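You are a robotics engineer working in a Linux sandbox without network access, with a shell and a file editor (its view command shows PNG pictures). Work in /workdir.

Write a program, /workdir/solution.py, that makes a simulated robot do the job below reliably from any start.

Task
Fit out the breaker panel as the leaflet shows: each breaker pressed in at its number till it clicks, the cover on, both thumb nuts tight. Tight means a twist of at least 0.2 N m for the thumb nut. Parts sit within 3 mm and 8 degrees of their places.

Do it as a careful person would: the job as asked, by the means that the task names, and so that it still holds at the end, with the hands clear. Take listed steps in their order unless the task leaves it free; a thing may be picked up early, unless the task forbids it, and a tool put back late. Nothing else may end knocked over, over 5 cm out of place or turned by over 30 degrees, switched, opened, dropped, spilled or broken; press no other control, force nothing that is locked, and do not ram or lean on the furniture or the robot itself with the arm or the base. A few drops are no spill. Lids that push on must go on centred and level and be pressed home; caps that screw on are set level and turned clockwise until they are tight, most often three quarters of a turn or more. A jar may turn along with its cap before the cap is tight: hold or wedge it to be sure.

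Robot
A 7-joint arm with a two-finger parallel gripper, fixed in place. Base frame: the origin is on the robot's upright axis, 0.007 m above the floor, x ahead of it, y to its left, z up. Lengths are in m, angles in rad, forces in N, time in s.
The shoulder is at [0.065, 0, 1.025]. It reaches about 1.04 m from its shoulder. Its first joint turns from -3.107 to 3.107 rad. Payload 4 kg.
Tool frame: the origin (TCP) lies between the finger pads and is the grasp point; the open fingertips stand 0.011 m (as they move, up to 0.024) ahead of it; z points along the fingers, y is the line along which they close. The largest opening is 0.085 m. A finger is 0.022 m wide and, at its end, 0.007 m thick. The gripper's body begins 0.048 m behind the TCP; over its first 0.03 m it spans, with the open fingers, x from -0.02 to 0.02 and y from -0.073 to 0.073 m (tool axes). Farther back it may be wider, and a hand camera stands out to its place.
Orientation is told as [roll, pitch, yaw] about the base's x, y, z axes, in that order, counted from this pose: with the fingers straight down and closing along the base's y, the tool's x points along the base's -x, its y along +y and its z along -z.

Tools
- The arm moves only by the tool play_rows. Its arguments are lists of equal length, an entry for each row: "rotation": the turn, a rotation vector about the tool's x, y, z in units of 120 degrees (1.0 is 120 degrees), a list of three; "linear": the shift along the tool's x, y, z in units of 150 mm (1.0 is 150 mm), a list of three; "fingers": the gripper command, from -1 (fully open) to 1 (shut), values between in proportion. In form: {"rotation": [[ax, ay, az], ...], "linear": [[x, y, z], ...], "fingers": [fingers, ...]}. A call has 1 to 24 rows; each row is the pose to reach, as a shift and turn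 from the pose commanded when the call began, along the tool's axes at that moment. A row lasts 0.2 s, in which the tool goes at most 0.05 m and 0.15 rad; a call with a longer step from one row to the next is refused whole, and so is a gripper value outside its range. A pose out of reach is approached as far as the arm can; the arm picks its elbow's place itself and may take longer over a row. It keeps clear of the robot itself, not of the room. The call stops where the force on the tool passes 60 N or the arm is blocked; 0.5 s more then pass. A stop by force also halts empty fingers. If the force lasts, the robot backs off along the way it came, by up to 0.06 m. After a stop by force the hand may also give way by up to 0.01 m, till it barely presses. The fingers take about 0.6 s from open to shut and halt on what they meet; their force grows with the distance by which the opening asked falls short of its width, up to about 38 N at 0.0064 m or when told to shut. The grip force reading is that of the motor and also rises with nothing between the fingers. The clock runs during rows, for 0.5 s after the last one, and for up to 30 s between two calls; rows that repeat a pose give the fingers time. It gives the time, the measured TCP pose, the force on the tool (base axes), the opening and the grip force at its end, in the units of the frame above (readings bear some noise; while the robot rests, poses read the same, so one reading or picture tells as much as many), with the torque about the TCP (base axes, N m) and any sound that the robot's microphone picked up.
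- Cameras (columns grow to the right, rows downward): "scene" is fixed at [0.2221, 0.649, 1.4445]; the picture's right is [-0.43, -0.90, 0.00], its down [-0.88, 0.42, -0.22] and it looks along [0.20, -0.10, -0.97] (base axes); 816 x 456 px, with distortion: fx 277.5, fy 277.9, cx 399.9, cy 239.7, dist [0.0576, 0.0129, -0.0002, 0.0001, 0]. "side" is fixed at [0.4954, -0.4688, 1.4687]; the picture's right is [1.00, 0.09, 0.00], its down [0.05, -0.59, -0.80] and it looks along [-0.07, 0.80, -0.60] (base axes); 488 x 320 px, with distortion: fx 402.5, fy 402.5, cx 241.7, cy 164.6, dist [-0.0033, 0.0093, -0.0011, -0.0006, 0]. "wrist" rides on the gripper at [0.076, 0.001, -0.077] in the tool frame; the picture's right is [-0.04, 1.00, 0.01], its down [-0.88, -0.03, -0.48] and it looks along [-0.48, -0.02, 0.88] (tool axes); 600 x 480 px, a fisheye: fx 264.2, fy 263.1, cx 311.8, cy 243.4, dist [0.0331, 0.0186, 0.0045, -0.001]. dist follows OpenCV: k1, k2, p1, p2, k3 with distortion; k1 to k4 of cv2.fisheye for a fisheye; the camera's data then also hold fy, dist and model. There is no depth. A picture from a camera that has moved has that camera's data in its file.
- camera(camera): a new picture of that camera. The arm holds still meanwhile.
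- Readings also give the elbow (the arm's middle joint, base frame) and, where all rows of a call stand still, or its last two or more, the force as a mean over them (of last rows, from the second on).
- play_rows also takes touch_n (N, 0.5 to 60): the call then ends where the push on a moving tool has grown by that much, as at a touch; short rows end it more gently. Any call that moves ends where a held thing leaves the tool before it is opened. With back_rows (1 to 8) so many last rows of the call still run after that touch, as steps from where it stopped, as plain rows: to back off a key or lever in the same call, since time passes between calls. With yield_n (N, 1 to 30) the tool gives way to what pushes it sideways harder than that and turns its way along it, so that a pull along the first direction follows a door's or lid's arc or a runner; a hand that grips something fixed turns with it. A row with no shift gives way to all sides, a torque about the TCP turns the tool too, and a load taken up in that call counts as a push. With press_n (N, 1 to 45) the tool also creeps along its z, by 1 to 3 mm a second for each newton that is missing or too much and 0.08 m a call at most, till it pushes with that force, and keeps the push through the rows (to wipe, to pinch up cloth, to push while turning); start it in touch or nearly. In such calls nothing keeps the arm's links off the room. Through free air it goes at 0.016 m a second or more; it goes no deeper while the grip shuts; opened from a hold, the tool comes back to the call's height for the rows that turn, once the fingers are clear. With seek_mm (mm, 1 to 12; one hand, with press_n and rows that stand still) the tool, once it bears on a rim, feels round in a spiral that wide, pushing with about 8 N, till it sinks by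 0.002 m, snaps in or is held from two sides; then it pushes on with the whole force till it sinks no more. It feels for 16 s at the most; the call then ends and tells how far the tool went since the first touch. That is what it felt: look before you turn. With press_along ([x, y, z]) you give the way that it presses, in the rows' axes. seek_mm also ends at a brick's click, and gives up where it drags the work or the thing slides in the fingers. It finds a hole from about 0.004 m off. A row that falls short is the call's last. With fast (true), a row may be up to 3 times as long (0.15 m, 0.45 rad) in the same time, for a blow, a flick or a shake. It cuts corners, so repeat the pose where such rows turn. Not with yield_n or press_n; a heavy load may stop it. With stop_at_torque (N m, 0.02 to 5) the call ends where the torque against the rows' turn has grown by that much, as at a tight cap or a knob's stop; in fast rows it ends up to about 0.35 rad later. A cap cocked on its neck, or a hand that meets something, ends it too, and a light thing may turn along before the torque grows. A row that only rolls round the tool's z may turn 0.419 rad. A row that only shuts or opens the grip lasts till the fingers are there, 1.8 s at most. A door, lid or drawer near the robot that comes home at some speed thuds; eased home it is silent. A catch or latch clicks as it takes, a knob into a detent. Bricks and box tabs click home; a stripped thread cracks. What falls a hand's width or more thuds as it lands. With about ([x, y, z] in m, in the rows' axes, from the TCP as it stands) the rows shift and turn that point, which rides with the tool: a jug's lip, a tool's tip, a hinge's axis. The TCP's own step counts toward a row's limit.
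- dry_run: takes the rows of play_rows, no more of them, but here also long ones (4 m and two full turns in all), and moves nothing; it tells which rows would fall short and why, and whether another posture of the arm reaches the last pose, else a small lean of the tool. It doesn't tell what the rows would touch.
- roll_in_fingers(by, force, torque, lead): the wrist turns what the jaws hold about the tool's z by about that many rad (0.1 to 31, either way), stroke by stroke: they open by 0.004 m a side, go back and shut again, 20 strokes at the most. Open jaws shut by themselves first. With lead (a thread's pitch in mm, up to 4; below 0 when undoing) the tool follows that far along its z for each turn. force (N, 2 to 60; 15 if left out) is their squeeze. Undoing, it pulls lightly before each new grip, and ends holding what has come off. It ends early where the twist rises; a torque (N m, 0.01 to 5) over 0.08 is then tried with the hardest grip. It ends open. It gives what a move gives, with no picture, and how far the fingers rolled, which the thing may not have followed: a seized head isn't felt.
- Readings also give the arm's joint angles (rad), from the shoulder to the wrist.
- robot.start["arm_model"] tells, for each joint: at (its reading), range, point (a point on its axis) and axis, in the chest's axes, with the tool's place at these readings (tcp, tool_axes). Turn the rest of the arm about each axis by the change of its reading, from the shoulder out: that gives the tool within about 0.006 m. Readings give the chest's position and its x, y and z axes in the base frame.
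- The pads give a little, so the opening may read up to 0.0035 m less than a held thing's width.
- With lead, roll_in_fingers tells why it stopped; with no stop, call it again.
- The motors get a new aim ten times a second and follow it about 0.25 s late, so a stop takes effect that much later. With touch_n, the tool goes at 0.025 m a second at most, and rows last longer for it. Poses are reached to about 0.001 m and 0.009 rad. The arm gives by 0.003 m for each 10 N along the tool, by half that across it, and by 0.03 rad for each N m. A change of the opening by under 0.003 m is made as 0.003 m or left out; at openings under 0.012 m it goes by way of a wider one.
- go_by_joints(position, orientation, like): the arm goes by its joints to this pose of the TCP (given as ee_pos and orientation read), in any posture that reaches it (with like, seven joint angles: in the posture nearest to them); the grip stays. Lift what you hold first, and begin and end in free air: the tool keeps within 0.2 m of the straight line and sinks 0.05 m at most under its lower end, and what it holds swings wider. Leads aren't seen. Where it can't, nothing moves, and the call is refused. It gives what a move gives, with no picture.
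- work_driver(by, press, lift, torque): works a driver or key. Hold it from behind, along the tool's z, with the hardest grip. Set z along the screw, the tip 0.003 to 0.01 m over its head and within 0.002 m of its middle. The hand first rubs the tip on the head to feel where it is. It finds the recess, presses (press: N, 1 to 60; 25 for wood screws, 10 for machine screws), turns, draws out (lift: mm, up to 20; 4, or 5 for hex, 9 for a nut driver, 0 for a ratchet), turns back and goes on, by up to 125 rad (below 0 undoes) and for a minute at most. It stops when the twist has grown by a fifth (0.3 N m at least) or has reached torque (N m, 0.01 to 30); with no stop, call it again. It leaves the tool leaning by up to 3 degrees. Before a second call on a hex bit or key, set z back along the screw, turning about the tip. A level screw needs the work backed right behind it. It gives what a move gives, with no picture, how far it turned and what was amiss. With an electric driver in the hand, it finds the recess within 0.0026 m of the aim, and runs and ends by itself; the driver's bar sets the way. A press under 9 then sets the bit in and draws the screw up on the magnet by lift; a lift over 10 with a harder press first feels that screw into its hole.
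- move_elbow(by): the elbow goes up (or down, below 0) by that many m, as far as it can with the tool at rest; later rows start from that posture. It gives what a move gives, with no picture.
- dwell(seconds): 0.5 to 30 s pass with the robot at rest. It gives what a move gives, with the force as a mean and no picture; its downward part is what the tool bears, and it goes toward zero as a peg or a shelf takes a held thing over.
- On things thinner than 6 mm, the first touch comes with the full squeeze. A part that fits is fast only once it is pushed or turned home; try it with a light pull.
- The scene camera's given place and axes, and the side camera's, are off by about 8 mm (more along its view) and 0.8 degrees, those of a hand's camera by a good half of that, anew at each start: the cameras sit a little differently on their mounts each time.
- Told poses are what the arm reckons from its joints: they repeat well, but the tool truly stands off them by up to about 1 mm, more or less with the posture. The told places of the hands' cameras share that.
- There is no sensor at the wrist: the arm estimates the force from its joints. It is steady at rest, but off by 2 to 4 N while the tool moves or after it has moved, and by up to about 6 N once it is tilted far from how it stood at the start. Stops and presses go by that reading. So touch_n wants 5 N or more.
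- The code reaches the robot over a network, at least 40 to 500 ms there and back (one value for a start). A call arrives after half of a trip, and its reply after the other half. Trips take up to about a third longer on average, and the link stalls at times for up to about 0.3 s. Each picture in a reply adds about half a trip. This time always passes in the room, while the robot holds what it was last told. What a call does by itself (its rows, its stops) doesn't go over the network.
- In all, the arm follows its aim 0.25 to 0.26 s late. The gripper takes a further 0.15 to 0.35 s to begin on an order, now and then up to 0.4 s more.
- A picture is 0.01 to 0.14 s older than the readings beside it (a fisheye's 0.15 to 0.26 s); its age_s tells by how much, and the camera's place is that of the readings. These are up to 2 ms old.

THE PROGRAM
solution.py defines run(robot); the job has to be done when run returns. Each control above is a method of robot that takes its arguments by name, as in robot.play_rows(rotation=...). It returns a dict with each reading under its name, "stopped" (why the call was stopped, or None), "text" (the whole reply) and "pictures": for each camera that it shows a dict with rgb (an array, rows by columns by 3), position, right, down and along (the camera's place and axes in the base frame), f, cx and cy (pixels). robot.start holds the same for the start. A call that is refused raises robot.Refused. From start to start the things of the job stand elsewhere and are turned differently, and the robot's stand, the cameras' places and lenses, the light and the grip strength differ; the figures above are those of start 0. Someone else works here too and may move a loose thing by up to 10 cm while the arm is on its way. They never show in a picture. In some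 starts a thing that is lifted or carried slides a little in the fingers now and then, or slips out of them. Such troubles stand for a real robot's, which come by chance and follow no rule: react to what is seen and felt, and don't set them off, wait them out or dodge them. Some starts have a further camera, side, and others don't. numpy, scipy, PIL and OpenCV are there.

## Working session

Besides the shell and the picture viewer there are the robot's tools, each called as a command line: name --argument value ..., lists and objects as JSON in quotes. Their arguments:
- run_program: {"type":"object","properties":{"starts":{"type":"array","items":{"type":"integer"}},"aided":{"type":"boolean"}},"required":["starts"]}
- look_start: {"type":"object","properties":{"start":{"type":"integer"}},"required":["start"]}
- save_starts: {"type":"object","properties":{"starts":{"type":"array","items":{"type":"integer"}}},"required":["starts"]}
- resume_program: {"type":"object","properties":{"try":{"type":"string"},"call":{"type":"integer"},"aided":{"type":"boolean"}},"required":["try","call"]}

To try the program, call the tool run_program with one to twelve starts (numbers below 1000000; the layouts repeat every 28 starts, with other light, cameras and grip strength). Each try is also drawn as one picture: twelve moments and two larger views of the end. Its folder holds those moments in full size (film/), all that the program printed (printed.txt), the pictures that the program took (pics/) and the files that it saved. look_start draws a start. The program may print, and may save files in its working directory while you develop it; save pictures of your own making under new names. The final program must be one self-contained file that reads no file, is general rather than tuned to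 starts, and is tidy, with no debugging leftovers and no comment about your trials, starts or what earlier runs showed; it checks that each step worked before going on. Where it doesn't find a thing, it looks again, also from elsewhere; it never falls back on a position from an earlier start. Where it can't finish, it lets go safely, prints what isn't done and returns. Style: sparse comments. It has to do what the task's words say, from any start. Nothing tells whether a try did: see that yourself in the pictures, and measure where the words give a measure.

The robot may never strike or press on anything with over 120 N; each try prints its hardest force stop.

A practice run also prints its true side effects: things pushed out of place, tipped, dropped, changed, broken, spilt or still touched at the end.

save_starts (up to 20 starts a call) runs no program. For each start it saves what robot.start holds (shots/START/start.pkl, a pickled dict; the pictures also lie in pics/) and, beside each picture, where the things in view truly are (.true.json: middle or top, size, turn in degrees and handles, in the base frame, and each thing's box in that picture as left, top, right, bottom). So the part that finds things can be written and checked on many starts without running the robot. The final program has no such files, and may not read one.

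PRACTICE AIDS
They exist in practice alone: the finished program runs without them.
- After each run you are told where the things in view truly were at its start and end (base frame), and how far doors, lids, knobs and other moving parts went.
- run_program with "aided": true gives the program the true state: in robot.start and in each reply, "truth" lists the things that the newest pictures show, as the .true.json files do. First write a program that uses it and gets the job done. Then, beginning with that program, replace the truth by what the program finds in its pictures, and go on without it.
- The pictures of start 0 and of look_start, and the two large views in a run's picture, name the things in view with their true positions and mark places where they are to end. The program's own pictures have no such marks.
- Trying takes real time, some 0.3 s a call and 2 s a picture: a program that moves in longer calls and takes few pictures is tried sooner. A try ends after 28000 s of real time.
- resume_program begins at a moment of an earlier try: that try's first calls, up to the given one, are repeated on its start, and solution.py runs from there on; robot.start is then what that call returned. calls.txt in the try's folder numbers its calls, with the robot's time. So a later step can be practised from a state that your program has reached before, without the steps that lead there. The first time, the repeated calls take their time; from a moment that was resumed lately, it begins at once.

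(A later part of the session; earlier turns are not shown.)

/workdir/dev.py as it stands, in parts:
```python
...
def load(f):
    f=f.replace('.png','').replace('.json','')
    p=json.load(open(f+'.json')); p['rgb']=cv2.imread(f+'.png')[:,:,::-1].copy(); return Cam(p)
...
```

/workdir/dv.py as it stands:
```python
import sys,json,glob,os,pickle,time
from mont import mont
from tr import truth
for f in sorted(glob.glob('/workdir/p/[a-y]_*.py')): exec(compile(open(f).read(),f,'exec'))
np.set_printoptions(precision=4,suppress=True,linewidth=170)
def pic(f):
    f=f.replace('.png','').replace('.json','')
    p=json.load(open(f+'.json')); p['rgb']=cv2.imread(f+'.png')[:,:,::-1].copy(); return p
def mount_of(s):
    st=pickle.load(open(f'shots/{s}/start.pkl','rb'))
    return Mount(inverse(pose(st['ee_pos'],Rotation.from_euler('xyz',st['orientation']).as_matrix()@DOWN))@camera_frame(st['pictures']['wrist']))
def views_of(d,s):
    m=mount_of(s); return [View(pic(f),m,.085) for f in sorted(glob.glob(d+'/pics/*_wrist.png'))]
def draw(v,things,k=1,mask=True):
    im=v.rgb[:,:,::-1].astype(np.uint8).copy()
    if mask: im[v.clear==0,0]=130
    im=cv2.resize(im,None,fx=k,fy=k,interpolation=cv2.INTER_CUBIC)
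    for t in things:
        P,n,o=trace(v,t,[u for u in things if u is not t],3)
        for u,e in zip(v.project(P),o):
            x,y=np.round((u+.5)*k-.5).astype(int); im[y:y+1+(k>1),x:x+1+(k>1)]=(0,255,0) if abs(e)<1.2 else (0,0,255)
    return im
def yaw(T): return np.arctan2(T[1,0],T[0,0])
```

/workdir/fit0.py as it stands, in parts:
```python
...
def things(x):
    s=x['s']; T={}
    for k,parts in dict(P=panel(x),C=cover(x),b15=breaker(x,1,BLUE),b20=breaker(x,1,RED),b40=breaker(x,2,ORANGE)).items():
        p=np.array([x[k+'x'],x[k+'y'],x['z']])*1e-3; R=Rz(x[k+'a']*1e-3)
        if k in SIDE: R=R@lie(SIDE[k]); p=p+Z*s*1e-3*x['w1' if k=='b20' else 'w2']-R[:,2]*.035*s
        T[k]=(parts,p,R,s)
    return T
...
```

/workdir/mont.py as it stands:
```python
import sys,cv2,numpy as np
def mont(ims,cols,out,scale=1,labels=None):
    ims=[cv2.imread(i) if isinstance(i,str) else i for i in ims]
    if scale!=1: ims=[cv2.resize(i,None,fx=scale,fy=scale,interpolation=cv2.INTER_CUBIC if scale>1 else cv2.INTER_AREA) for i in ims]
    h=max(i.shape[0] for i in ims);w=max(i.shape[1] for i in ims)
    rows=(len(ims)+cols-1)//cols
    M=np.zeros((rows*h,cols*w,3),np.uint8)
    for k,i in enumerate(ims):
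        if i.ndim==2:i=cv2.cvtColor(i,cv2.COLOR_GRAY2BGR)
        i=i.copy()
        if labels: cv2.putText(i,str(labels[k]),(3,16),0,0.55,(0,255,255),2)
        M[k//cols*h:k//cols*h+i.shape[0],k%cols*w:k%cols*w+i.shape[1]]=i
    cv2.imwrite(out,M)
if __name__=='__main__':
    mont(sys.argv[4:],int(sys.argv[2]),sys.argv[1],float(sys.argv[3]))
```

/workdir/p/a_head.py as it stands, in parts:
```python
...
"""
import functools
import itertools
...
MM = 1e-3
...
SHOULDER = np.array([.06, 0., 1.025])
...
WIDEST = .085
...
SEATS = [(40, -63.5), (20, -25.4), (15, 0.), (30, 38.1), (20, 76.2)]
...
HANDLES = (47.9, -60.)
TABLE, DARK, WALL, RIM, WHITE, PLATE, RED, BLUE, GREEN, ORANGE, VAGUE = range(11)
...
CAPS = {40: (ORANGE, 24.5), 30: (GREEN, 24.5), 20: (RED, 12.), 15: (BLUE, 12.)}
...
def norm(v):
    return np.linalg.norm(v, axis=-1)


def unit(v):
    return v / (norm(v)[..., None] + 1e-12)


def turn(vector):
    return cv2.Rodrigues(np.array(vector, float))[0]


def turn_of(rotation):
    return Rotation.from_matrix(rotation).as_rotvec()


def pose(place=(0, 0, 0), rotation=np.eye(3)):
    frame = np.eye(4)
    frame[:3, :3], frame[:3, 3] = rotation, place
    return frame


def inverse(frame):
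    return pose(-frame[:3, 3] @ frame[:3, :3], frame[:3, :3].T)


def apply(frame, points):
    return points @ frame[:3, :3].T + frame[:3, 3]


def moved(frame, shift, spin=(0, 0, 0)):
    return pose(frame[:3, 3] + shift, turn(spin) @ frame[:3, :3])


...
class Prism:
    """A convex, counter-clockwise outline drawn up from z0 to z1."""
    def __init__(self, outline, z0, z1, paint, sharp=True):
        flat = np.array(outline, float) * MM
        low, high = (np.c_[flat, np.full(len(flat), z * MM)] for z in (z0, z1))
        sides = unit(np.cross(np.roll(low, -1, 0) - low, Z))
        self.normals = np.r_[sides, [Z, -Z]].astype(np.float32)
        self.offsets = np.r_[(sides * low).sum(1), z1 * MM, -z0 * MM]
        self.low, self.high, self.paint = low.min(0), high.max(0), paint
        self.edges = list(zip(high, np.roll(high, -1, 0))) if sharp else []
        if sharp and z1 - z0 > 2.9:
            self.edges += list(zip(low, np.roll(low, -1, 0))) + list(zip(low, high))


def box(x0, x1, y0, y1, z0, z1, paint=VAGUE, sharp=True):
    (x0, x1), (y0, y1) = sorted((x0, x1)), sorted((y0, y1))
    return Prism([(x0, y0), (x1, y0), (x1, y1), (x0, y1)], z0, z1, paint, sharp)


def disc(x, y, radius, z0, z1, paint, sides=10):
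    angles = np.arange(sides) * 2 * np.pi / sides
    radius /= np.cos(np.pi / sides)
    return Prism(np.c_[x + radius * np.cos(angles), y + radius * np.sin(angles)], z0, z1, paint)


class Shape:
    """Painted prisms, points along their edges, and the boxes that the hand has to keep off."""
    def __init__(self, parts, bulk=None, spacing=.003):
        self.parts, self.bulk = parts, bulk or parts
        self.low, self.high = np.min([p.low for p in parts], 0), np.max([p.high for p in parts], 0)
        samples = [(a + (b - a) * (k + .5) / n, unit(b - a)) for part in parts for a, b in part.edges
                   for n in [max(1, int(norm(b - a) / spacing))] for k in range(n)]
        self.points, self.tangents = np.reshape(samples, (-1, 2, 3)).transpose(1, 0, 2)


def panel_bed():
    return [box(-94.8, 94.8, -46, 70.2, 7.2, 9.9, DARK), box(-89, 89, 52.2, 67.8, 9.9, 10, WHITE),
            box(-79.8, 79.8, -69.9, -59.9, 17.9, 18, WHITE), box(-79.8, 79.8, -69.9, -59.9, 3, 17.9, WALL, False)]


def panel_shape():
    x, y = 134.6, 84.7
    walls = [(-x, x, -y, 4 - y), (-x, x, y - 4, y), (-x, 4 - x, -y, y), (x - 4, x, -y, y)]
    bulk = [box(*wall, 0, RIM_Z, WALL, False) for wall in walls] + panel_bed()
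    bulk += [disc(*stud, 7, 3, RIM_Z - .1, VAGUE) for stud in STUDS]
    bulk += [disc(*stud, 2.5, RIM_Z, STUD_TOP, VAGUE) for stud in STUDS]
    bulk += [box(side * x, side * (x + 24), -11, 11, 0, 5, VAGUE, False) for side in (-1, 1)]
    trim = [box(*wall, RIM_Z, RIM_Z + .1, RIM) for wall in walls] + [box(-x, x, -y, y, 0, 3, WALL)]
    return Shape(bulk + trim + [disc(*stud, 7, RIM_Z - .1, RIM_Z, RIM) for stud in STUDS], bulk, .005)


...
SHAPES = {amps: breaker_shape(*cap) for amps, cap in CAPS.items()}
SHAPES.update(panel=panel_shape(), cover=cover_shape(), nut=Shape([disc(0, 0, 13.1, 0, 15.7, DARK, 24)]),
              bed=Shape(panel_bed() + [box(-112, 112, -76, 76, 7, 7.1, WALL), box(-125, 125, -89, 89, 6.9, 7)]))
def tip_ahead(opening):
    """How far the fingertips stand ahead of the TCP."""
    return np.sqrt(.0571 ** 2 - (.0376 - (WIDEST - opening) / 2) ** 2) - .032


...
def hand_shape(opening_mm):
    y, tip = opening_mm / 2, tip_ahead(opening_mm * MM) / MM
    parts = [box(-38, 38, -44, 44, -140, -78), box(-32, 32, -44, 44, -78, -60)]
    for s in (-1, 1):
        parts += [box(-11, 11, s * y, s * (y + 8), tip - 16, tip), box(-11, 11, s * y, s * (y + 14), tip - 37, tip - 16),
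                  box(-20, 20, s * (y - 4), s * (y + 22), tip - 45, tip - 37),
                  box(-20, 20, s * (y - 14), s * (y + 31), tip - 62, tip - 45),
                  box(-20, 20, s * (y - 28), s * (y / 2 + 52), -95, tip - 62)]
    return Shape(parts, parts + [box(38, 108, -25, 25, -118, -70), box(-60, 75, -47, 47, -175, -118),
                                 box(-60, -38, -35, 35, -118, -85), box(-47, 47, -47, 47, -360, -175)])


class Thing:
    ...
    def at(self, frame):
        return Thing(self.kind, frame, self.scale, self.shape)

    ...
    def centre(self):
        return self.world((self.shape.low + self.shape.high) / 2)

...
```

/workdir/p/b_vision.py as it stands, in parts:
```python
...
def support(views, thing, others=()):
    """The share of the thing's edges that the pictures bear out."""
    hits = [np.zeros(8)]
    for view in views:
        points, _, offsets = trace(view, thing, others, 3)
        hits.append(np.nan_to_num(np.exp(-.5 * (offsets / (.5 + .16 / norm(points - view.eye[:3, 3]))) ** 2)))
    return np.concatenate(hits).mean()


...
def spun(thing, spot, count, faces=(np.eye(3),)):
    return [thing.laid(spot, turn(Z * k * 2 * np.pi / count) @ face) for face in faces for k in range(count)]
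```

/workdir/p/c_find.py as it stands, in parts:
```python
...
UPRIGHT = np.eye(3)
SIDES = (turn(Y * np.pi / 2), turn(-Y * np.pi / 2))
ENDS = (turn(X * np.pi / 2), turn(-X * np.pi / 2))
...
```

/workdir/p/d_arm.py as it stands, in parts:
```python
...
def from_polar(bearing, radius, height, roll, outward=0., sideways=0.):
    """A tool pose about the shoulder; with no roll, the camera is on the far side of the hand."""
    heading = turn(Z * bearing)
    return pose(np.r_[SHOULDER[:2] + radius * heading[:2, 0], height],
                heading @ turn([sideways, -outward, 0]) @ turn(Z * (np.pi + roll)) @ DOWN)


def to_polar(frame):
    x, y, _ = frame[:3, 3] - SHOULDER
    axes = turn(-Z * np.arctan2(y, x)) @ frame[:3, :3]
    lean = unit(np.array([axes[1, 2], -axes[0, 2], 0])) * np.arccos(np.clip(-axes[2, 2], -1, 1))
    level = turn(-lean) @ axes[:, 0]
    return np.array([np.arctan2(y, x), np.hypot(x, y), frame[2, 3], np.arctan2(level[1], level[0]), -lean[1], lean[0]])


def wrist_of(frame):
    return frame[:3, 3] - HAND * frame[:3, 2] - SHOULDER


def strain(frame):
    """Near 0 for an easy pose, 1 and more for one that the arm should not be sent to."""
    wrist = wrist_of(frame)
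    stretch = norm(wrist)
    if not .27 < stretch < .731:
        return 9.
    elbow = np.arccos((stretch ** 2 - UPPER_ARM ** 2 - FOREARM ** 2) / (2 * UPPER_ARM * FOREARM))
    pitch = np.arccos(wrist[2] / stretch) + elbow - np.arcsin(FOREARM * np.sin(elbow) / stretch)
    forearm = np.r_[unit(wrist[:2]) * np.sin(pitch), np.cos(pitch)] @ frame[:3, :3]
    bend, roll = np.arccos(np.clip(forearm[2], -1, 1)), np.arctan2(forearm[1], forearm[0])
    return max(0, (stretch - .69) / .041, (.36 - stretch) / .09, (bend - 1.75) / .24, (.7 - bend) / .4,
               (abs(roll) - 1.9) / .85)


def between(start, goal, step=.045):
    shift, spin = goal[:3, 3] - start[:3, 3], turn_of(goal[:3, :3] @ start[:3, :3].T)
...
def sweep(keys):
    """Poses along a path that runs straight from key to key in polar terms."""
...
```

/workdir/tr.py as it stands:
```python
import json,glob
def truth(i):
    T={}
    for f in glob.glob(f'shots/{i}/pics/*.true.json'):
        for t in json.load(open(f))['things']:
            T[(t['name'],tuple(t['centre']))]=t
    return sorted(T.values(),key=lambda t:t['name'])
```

```bash
cd /workdir && python - <<'E'
s=open('p/a_head.py').read()
s=s.replace("box(38, 108, -25, 25, -118, -70)","box(38, 106, -36, 36, -118, -71)")
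s=s.replace("disc(0, 0, 13.1, 0, 15.7, DARK, 24)","disc(0, 0, 13.3, 0, 15.5, DARK, 24)")
s=s.replace('''            self.edges += list(zip(low, np.roll(low, -1, 0))) + list(zip(low, high))
''','''            self.edges += list(zip(low, np.roll(low, -1, 0))) + list(zip(low, high))
        self.shifted = lambda x, y, z: Prism(np.add(outline, (x, y)), z0 + z, z1 + z, paint, sharp)
''')
s=s.replace('''        self.points, self.tangents = np.reshape(samples, (-1, 2, 3)).transpose(1, 0, 2)
''','''        self.points, self.tangents = np.reshape(samples, (-1, 2, 3)).transpose(1, 0, 2)

    def joined(self, other, offset):
        return Shape(self.parts + [part.shifted(*offset) for part in other.parts],
                     self.bulk + [part.shifted(*offset) for part in other.bulk], .004)

    @functools.cached_property
    def skin(self):
        """Balls (x, y, z, radius) that cover the faces of the bulk."""
        balls = []
        for part in self.bulk:
            size = part.high - part.low
            gap, radius = (.008, 0) if np.median(size) < .051 and size.max() < .075 else (.02, .006)
            grid = np.array(list(itertools.product(*map(np.linspace, part.low, part.high, (size / gap + 2).astype(int)))))
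            grid = grid[(np.isclose(grid, part.low) | np.isclose(grid, part.high)).any(1)]
            balls.append(np.c_[grid, np.full(len(grid), radius)])
        return np.concatenate(balls)
''')
open('p/a_head.py','w').write(s)
s=open('p/b_vision.py').read()
s=s.replace("hits = [np.zeros(8)]","hits = [np.zeros(4)]")
open('p/b_vision.py','w').write(s)
s=open('p/d_arm.py').read()
s=s.replace('''    bend, roll = np.arccos(np.clip(forearm[2], -1, 1)), np.arctan2(forearm[1], forearm[0])
    return max(0, (stretch - .69) / .041, (.36 - stretch) / .09, (bend - 1.75) / .24, (.7 - bend) / .4,
               (abs(roll) - 1.9) / .85)
''','''    bend, roll = np.arccos(np.clip(forearm[2], -1, 1)), np.arctan2(forearm[1], forearm[0])
    inward = np.r_[unit(wrist[:2]) * np.cos(pitch), -np.sin(pitch)] @ frame[:3, 2]
    twist = np.arccos(np.clip(inward / (np.sin(bend) + 1e-9), -1, 1))
    return max(0, (stretch - .69) / .041, (.36 - stretch) / .09, (bend - 1.75) / .24, (.6 - bend) / .4,
               (abs(roll) - 1.9) / .85, (twist - 1.7) / .7)
''')
open('p/d_arm.py','w').write(s)
E
cat > p/e_plan.py <<'E'
# ---------------------------------------------------------------- planning

Grip = collections.namedtuple('Grip', 'cost frame width opening')
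LOOK_HEIGHT, LIFT_HEIGHT = .075, .03
LEANS = np.radians([0, 12, -12, 24, -24, 36, -36, 45, -45, 54, -54])

# Ways to hold a part: cost, closing axis, width, middle, and a plane that the fingertips stay beyond.
BY_CAP = (0, Y, 42, (0, 0, 52), (Z, 45.5))
BREAKER_HOLDS = [BY_CAP, (.6, Y, 74, (0, 0, 28), (Z, 12)),
                 (.7, Z, 44, (0, 28, 22), (Y, 23)), (.9, Z, 45, (0, -28, 22.5), (-Y, 23))]
COVER_HOLDS = [(.3 * k, Y, 12, (0, y, 8), (Z, 3.5)) for k, y in enumerate(HANDLES)]
NUT_HOLDS = [(0, turn(Z * k * np.pi / 8) @ X, 27, (0, 0, 8), (Z, 4)) for k in range(8)]


def holds_of(kind):
    if kind in CAPS:
        return BREAKER_HOLDS + [(.4, X, 2 * CAPS[kind][1] + .6, (0, 0, 36), (Z, 12))]
    return COVER_HOLDS if kind == 'cover' else NUT_HOLDS


def gap(movers, things):
    """The least distance between two sets of things, up to 0.04 m."""
    points = np.concatenate([mover.world(mover.shape.skin[:, :3]) for mover in movers])
    radii, least = np.concatenate([mover.shape.skin[:, 3] for mover in movers]), .04
    for thing in things:
        near = np.flatnonzero(((points - thing.centre) ** 2).sum(1) < (thing.radius + .046) ** 2)
        if len(near):
            local = apply(inverse(thing.frame), points[near]) / thing.scale
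            for part in thing.shape.bulk:
                outside = norm(local - local.clip(part.low, part.high)) * thing.scale
                least = min(least, (outside - radii[near]).min())
    return least


def lowest(movers):
    return min((mover.world(mover.shape.skin[:, :3])[:, 2] - mover.shape.skin[:, 3]).min() for mover in movers)


def hand_at(frame, opening, closing_to=None):
    reach = tip_ahead(closing_to) - tip_ahead(opening) if closing_to else 0
    return Thing('hand', frame @ pose(Z * reach), shape=hand_shape(round(opening / MM)))


def grips(thing, holds, leans):
    """Tool poses, in the thing's frame, that take it as it lies."""
    up, scale = thing.frame[2, :3], thing.scale * MM
    floor = (thing.shape.points @ up).min() * thing.scale + .003
    for (cost, axis, width, middle, (fence, limit)), lean, sign in itertools.product(holds, leans, (1, -1)):
        along, width = turn(axis * lean) @ unit(axis * (axis @ up) - up), width * scale
        if abs(axis @ up) > .5 or along @ fence > .02:
            continue
        axes = np.c_[np.cross(sign * axis, along), sign * axis, along]
        for extra, depth in ((0, .01), (.1, .004), (.4, -.003)):
            tip = np.multiply(middle, scale) + along * depth
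            for normal, least in ((fence, limit * scale), (up, floor)):
                tip += normal * max(0, least + .011 * abs(normal @ axes[:, 0]) - normal @ tip)
            yield Grip(cost + extra, pose(tip - along * tip_ahead(width), axes), width, None)
            if thing.kind not in CAPS or along @ fence < -.9:
                break


def raised(polar, height):
    """A polar pose at another height, drawn in as far as the arm's reach asks."""
    polar = np.r_[polar[:2], height, polar[3:]]
    while norm(wrist_of(from_polar(*polar))) > .73 and polar[1] > .3:
        polar[1] -= .004
    return polar


class Planner:
    """Chooses grips, places to set things down and paths, clear of the given things."""

    def __init__(self, things, table, ground):
        self.things, self.table, self.ground = things, table, ground

    def usable(self, thing, grip):
        """The grip with its opening and full cost for the thing as it lies, or None."""
        frame = thing.frame @ grip.frame
        effort = max(strain(frame), strain(moved(frame, Z * LOOK_HEIGHT)))
        if effort >= 1:
            return None
        for extra, spare, margin in ((0, .022, .008), (.3, .014, .004), (.9, .009, .0015)):
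            opening = min(WIDEST, grip.width + spare)
            hand = [hand_at(frame, opening, grip.width)]
            if lowest(hand) > self.table + .0015 and gap(hand, self.things) > margin:
                solid = gap([hand_at(frame, min(WIDEST, grip.width + .03), grip.width)], [thing])
                return grip._replace(cost=grip.cost + extra + effort, opening=opening) if solid > 0 else None
        return None

    def picks(self, thing, holds, leans):
        found = (self.usable(thing, grip) for grip in grips(thing, holds, leans))
        return sorted(filter(None, found), key=lambda grip: grip.cost)

    def route(self, start, goal, opening=WIDEST, load=None):
        """Up, across and down again, as low as there is room; load is a thing in the tool's frame."""
        a, b = to_polar(start), to_polar(goal)
        for via_middle, rise, wind in itertools.product((False, True), (0, .025, .05, .08, .12, .17), (0, 1, -1)):
            end = b + [0, 0, 0, wind * 2 * np.pi, 0, 0]
            if abs(end[3] - a[3]) > 6.2:
                continue
            keys = [raised(key, max(a[2], b[2]) + rise) for key in (a, end)]
            if via_middle:
                keys[1:1] = [np.r_[key[0], np.clip(key[1], .46, .56), key[2:4], 0, 0] for key in keys]
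            across = [from_polar(*keys[0])] + sweep(keys)
            if max(map(strain, across)) < max(1.1, strain(start) + .1) and \
                    all(self.free(frame, opening, load) for frame in across):
                return sweep([a, *keys, end])
        return None

    def free(self, frame, opening, load):
        movers = [hand_at(frame, opening)] + ([load.at(frame @ load.frame)] if load else [])
        return lowest(movers) > self.table + .012 and all(
            gap(movers, [thing]) > (.02 if thing.kind == 'leaflet' else .012) for thing in self.things)

    def spots(self, thing):
        """Free places on the table, with the cost of carrying the thing there."""
        found = []
        for shift in itertools.product(np.arange(-.48, .49, .03), repeat=2):
            spot = np.r_[thing.centre[:2] + shift, self.table]
            pin = Thing('pin', pose(spot), shape=SHAPES['nut'])
            if .33 < norm(spot[:2] - SHOULDER[:2]) < .8 and \
                    cv2.pointPolygonTest(self.ground, spot[:2].tolist(), True) > .03 and gap([pin], self.things) > .02:
                found.append((4 * norm(np.array(shift)), spot))
        return found

    def transfer(self, start, thing, picks, targets, onward=None):
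        """The cheapest (cost, grip, target) that takes the thing to one of the (cost, target) pairs.

        onward gives the cost of what has to follow from a target, or None where nothing can.
        """
        if start is not None:
            picks = [grip for grip in picks if self.route(start, moved(thing.frame @ grip.frame, Z * LOOK_HEIGHT))]
        best, bound = None, np.inf
        for base, target in sorted(targets, key=lambda entry: entry[0]) if picks else ():
            if base + picks[0].cost >= bound:
                break
            base += .15 * norm(turn_of(target.frame[:3, :3] @ thing.frame[:3, :3].T))
            later = functools.cache(lambda: onward(target) if onward else 0)
            for grip in picks:
                placed = base + grip.cost < bound and self.usable(target, grip)
                if not placed or base + placed.cost >= bound:
                    continue
                if later() is None:
                    break
                ends = (moved(end.frame @ grip.frame, Z * LIFT_HEIGHT) for end in (thing, target))
                cost = base + placed.cost + later()
                if cost < bound and (start is None or self.route(*ends, grip.width, thing.at(inverse(grip.frame)))):
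                    best, bound = (cost, grip._replace(opening=min(grip.opening, placed.opening)), target), cost - .15
        return best

    def fitting_picks(self, thing):
        """Grips from which the thing can go straight to its place."""
        if thing.frame[2, 2] < .9:
            return []
        if thing.kind == 'cover':
            return [grip._replace(cost=grip.cost + 2 * norm(grip.frame[:2, 2]))
                    for grip in self.picks(thing, COVER_HOLDS, LEANS[:5])]
        return self.picks(thing, [BY_CAP] if thing.kind in CAPS else NUT_HOLDS, [0])

    def stand_up(self, start, thing, spots):
        """Set the thing down upright where it can be taken for fitting."""
        def onward(target):
            return min((grip.cost for grip in self.fitting_picks(target)), default=None)

        picks = [grip for grip in self.picks(thing, holds_of(thing.kind), LEANS) if grip.frame[2, 2] < -.55]
        targets = ((cost, target) for cost, spot in spots for target in spun(thing, spot, 16))
        return self.transfer(start, thing, picks[:8], targets, onward)

    def shift(self, start, thing, spots):
        """Set the thing down as it lies, where it can be stood up."""
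        def onward(target):
            plan = self.stand_up(None, target, [(0, np.r_[target.centre[:2], self.table])])
            return plan and plan[0]

        face = max((UPRIGHT, *SIDES, *ENDS), key=lambda face: face[2] @ thing.frame[2, :3])
        targets = ((cost, target) for cost, spot in spots for target in spun(thing, spot, 16, [face]))
        return self.transfer(start, thing, self.picks(thing, holds_of(thing.kind), LEANS)[:8], targets, onward)

    def regrip(self, start, thing):
        spots = self.spots(thing)
        direct = self.stand_up(start, thing, spots)
        if direct and direct[0] < 2.2:
            return direct
        indirect = self.shift(start, thing, spots)
        return indirect if indirect and (not direct or indirect[0] + .5 < direct[0]) else direct


E
sed -i 's/^import functools/import collections\nimport functools/' p/a_head.py
cat > t5.py <<'E'
from dv import *
def world(s):
    W=[]
    for k,f,sc,parts in pickle.load(open(f'v/w{s}.pkl','rb')):
        W.append(Thing(k,f,sc,Shape([box(l[0]/MM,h[0]/MM,l[1]/MM,h[1]/MM,l[2]/MM,h[2]/MM) for l,h in parts]) if k=='leaflet' else None))
    return W
def sim(s):
    W=world(s); P=W[0]; table=P.frame[2,3]; ground=cv2.convexHull(np.concatenate([t.outline for t in W])[:,:2].astype(np.float32))
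    start=from_polar(*to_polar(P.frame)[:2],table+.2,-1.57); out=[]
    for amps,x in SEATS+[('cover',0),('nut',0),('nut',0)]:
        t=min([t for t in W if t.kind==amps],key=lambda t:norm(t.centre-P.centre)); W.remove(t); pl=Planner(W,table,ground); t0=time.time(); o=f'{amps}@{to_polar(t.frame)[1]:.2f}'
        for k in range(4):
            g=pl.fitting_picks(t)
            if g: o+=f' F{min(u.cost for u in g):.1f}'; break
            p=pl.regrip(start,t)
            if not p: o+=' FAIL'; break
            o+=f" {'U' if p[2].frame[2,2]>.9 else 'S'}{p[0]:.1f}/w{p[1].width*1e3:.0f}/{norm(p[2].centre-t.centre)*100:.0f}cm"; t=p[2]
        out.append(o+(f' ({time.time()-t0:.0f}s)' if time.time()-t0>3 else ''))
    print(s,' | '.join(out),flush=True)
if __name__=='__main__':
    for s in map(int,sys.argv[1:]): sim(s)
E
(timeout 550 python t5.py 13 15 16 19 21 & timeout 550 python t5.py 24 26 34 35; wait)
```

```text
24 40@0.65 S0.7/w41/0cm U0.6/w41/1cm F0.0 (25s) | 20@0.47 S1.2/w41/0cm U1.0/w41/2cm F0.0 (51s) | 15@0.60 U0.6/w41/2cm F0.0 | 30@0.81 S1.7/w43/12cm U0.5/w41/1cm F0.1 (21s) | 20@0.68 U2.2/w73/4cm F0.2 | cover@0.54 F0.0 | nut@0.34 F0.6 | nut@0.34 F0.6
13 40@0.54 S0.9/w40/0cm U0.8/w40/1cm F0.0 (44s) | 20@0.43 S2.3/w42/0cm U1.3/w40/2cm F0.1 (71s) | 15@0.51 U0.9/w40/2cm F0.0 | 30@0.57 U1.2/w40/1cm F0.0 | 20@0.66 U0.5/w40/2cm F0.0 | cover@0.65 F0.0 | nut@0.40 F0.4 | nut@0.44 F0.2
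15 40@0.60 S0.9/w40/0cm U0.7/w40/1cm F0.0 (56s) | 20@0.39 U1.9/w40/6cm F0.0 | 15@0.48 U1.4/w40/2cm F0.0 | 30@0.74 U0.6/w40/6cm F0.0 | 20@0.56 U0.7/w40/2cm F0.0 | cover@0.73 F0.5 | nut@0.38 F0.5 | nut@0.46 F0.0
26 40@0.73 S1.1/w44/6cm U0.5/w44/1cm F0.0 (33s) | 20@0.53 U0.8/w44/2cm F0.0 | 15@0.40 U1.9/w77/2cm F0.0 | 30@0.59 S0.7/w44/0cm U0.7/w44/1cm F0.0 (47s) | 20@0.64 S0.5/w44/0cm U0.4/w44/2cm F0.0 | cover@0.53 F0.0 | nut@0.30 F0.8 | nut@0.37 F0.4
34 40@0.80 S2.6/w44/9cm U2.1/w44/1cm F0.4 (56s) | 20@0.44 U1.6/w44/2cm F0.0 | 15@0.59 S1.0/w44/0cm U0.8/w44/2cm F0.0 (19s) | 30@0.59 U0.8/w44/1cm F0.0 | 20@0.66 F0.0 | cover@0.71 F0.2 | nut@0.36 F0.5 | nut@0.45 F0.0
16 40@0.64 U0.6/w40/1cm F0.0 | 20@0.44 S1.3/w40/3cm U1.1/w40/2cm F0.0 (105s) | 15@0.59 F0.0 | 30@0.64 S0.5/w40/0cm U0.4/w40/1cm F0.0 (4s) | 20@0.52 U0.8/w40/2cm F0.0 | cover@0.58 F0.0 | nut@0.51 F0.0 | nut@0.39 F0.3
19 40@0.67 S1.6/w41/4cm U0.4/w41/1cm F0.0 (37s) | 20@0.63 S1.4/w41/0cm U0.5/w41/2cm F0.0 (9s) | 15@0.56 U0.9/w41/2cm F0.0 | 30@0.75 S1.9/w44/9cm U0.5/w41/1cm F0.0 (26s) | 20@0.75 U0.6/w41/7cm F0.0 | cover@0.60 F0.0 | nut@0.44 F0.5 | nut@0.39 F0.4
35 40@0.58 U1.6/w42/1cm F0.0 | 20@0.40 U2.1/w42/2cm F0.0 | 15@0.30 S2.8/w45/7cm U1.5/w42/2cm F0.1 (117s) | 30@0.69 U0.4/w42/3cm F0.0 | 20@0.55 U0.9/w42/2cm F0.0 | cover@0.57 F0.0 | nut@0.36 F0.6 | nut@0.49 F0.0
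21 40@0.64 U0.8/w40/1cm F0.0 | 20@0.41 S1.5/w40/6cm U1.0/w40/2cm F0.0 (39s) | 15@0.56 F0.0 | 30@0.48 U1.1/w40/1cm F0.0 | 20@0.54 U0.9/w40/2cm F0.0 | cover@0.57 F0.0 | nut@0.36 F0.5 | nut@0.42 F0.2
```

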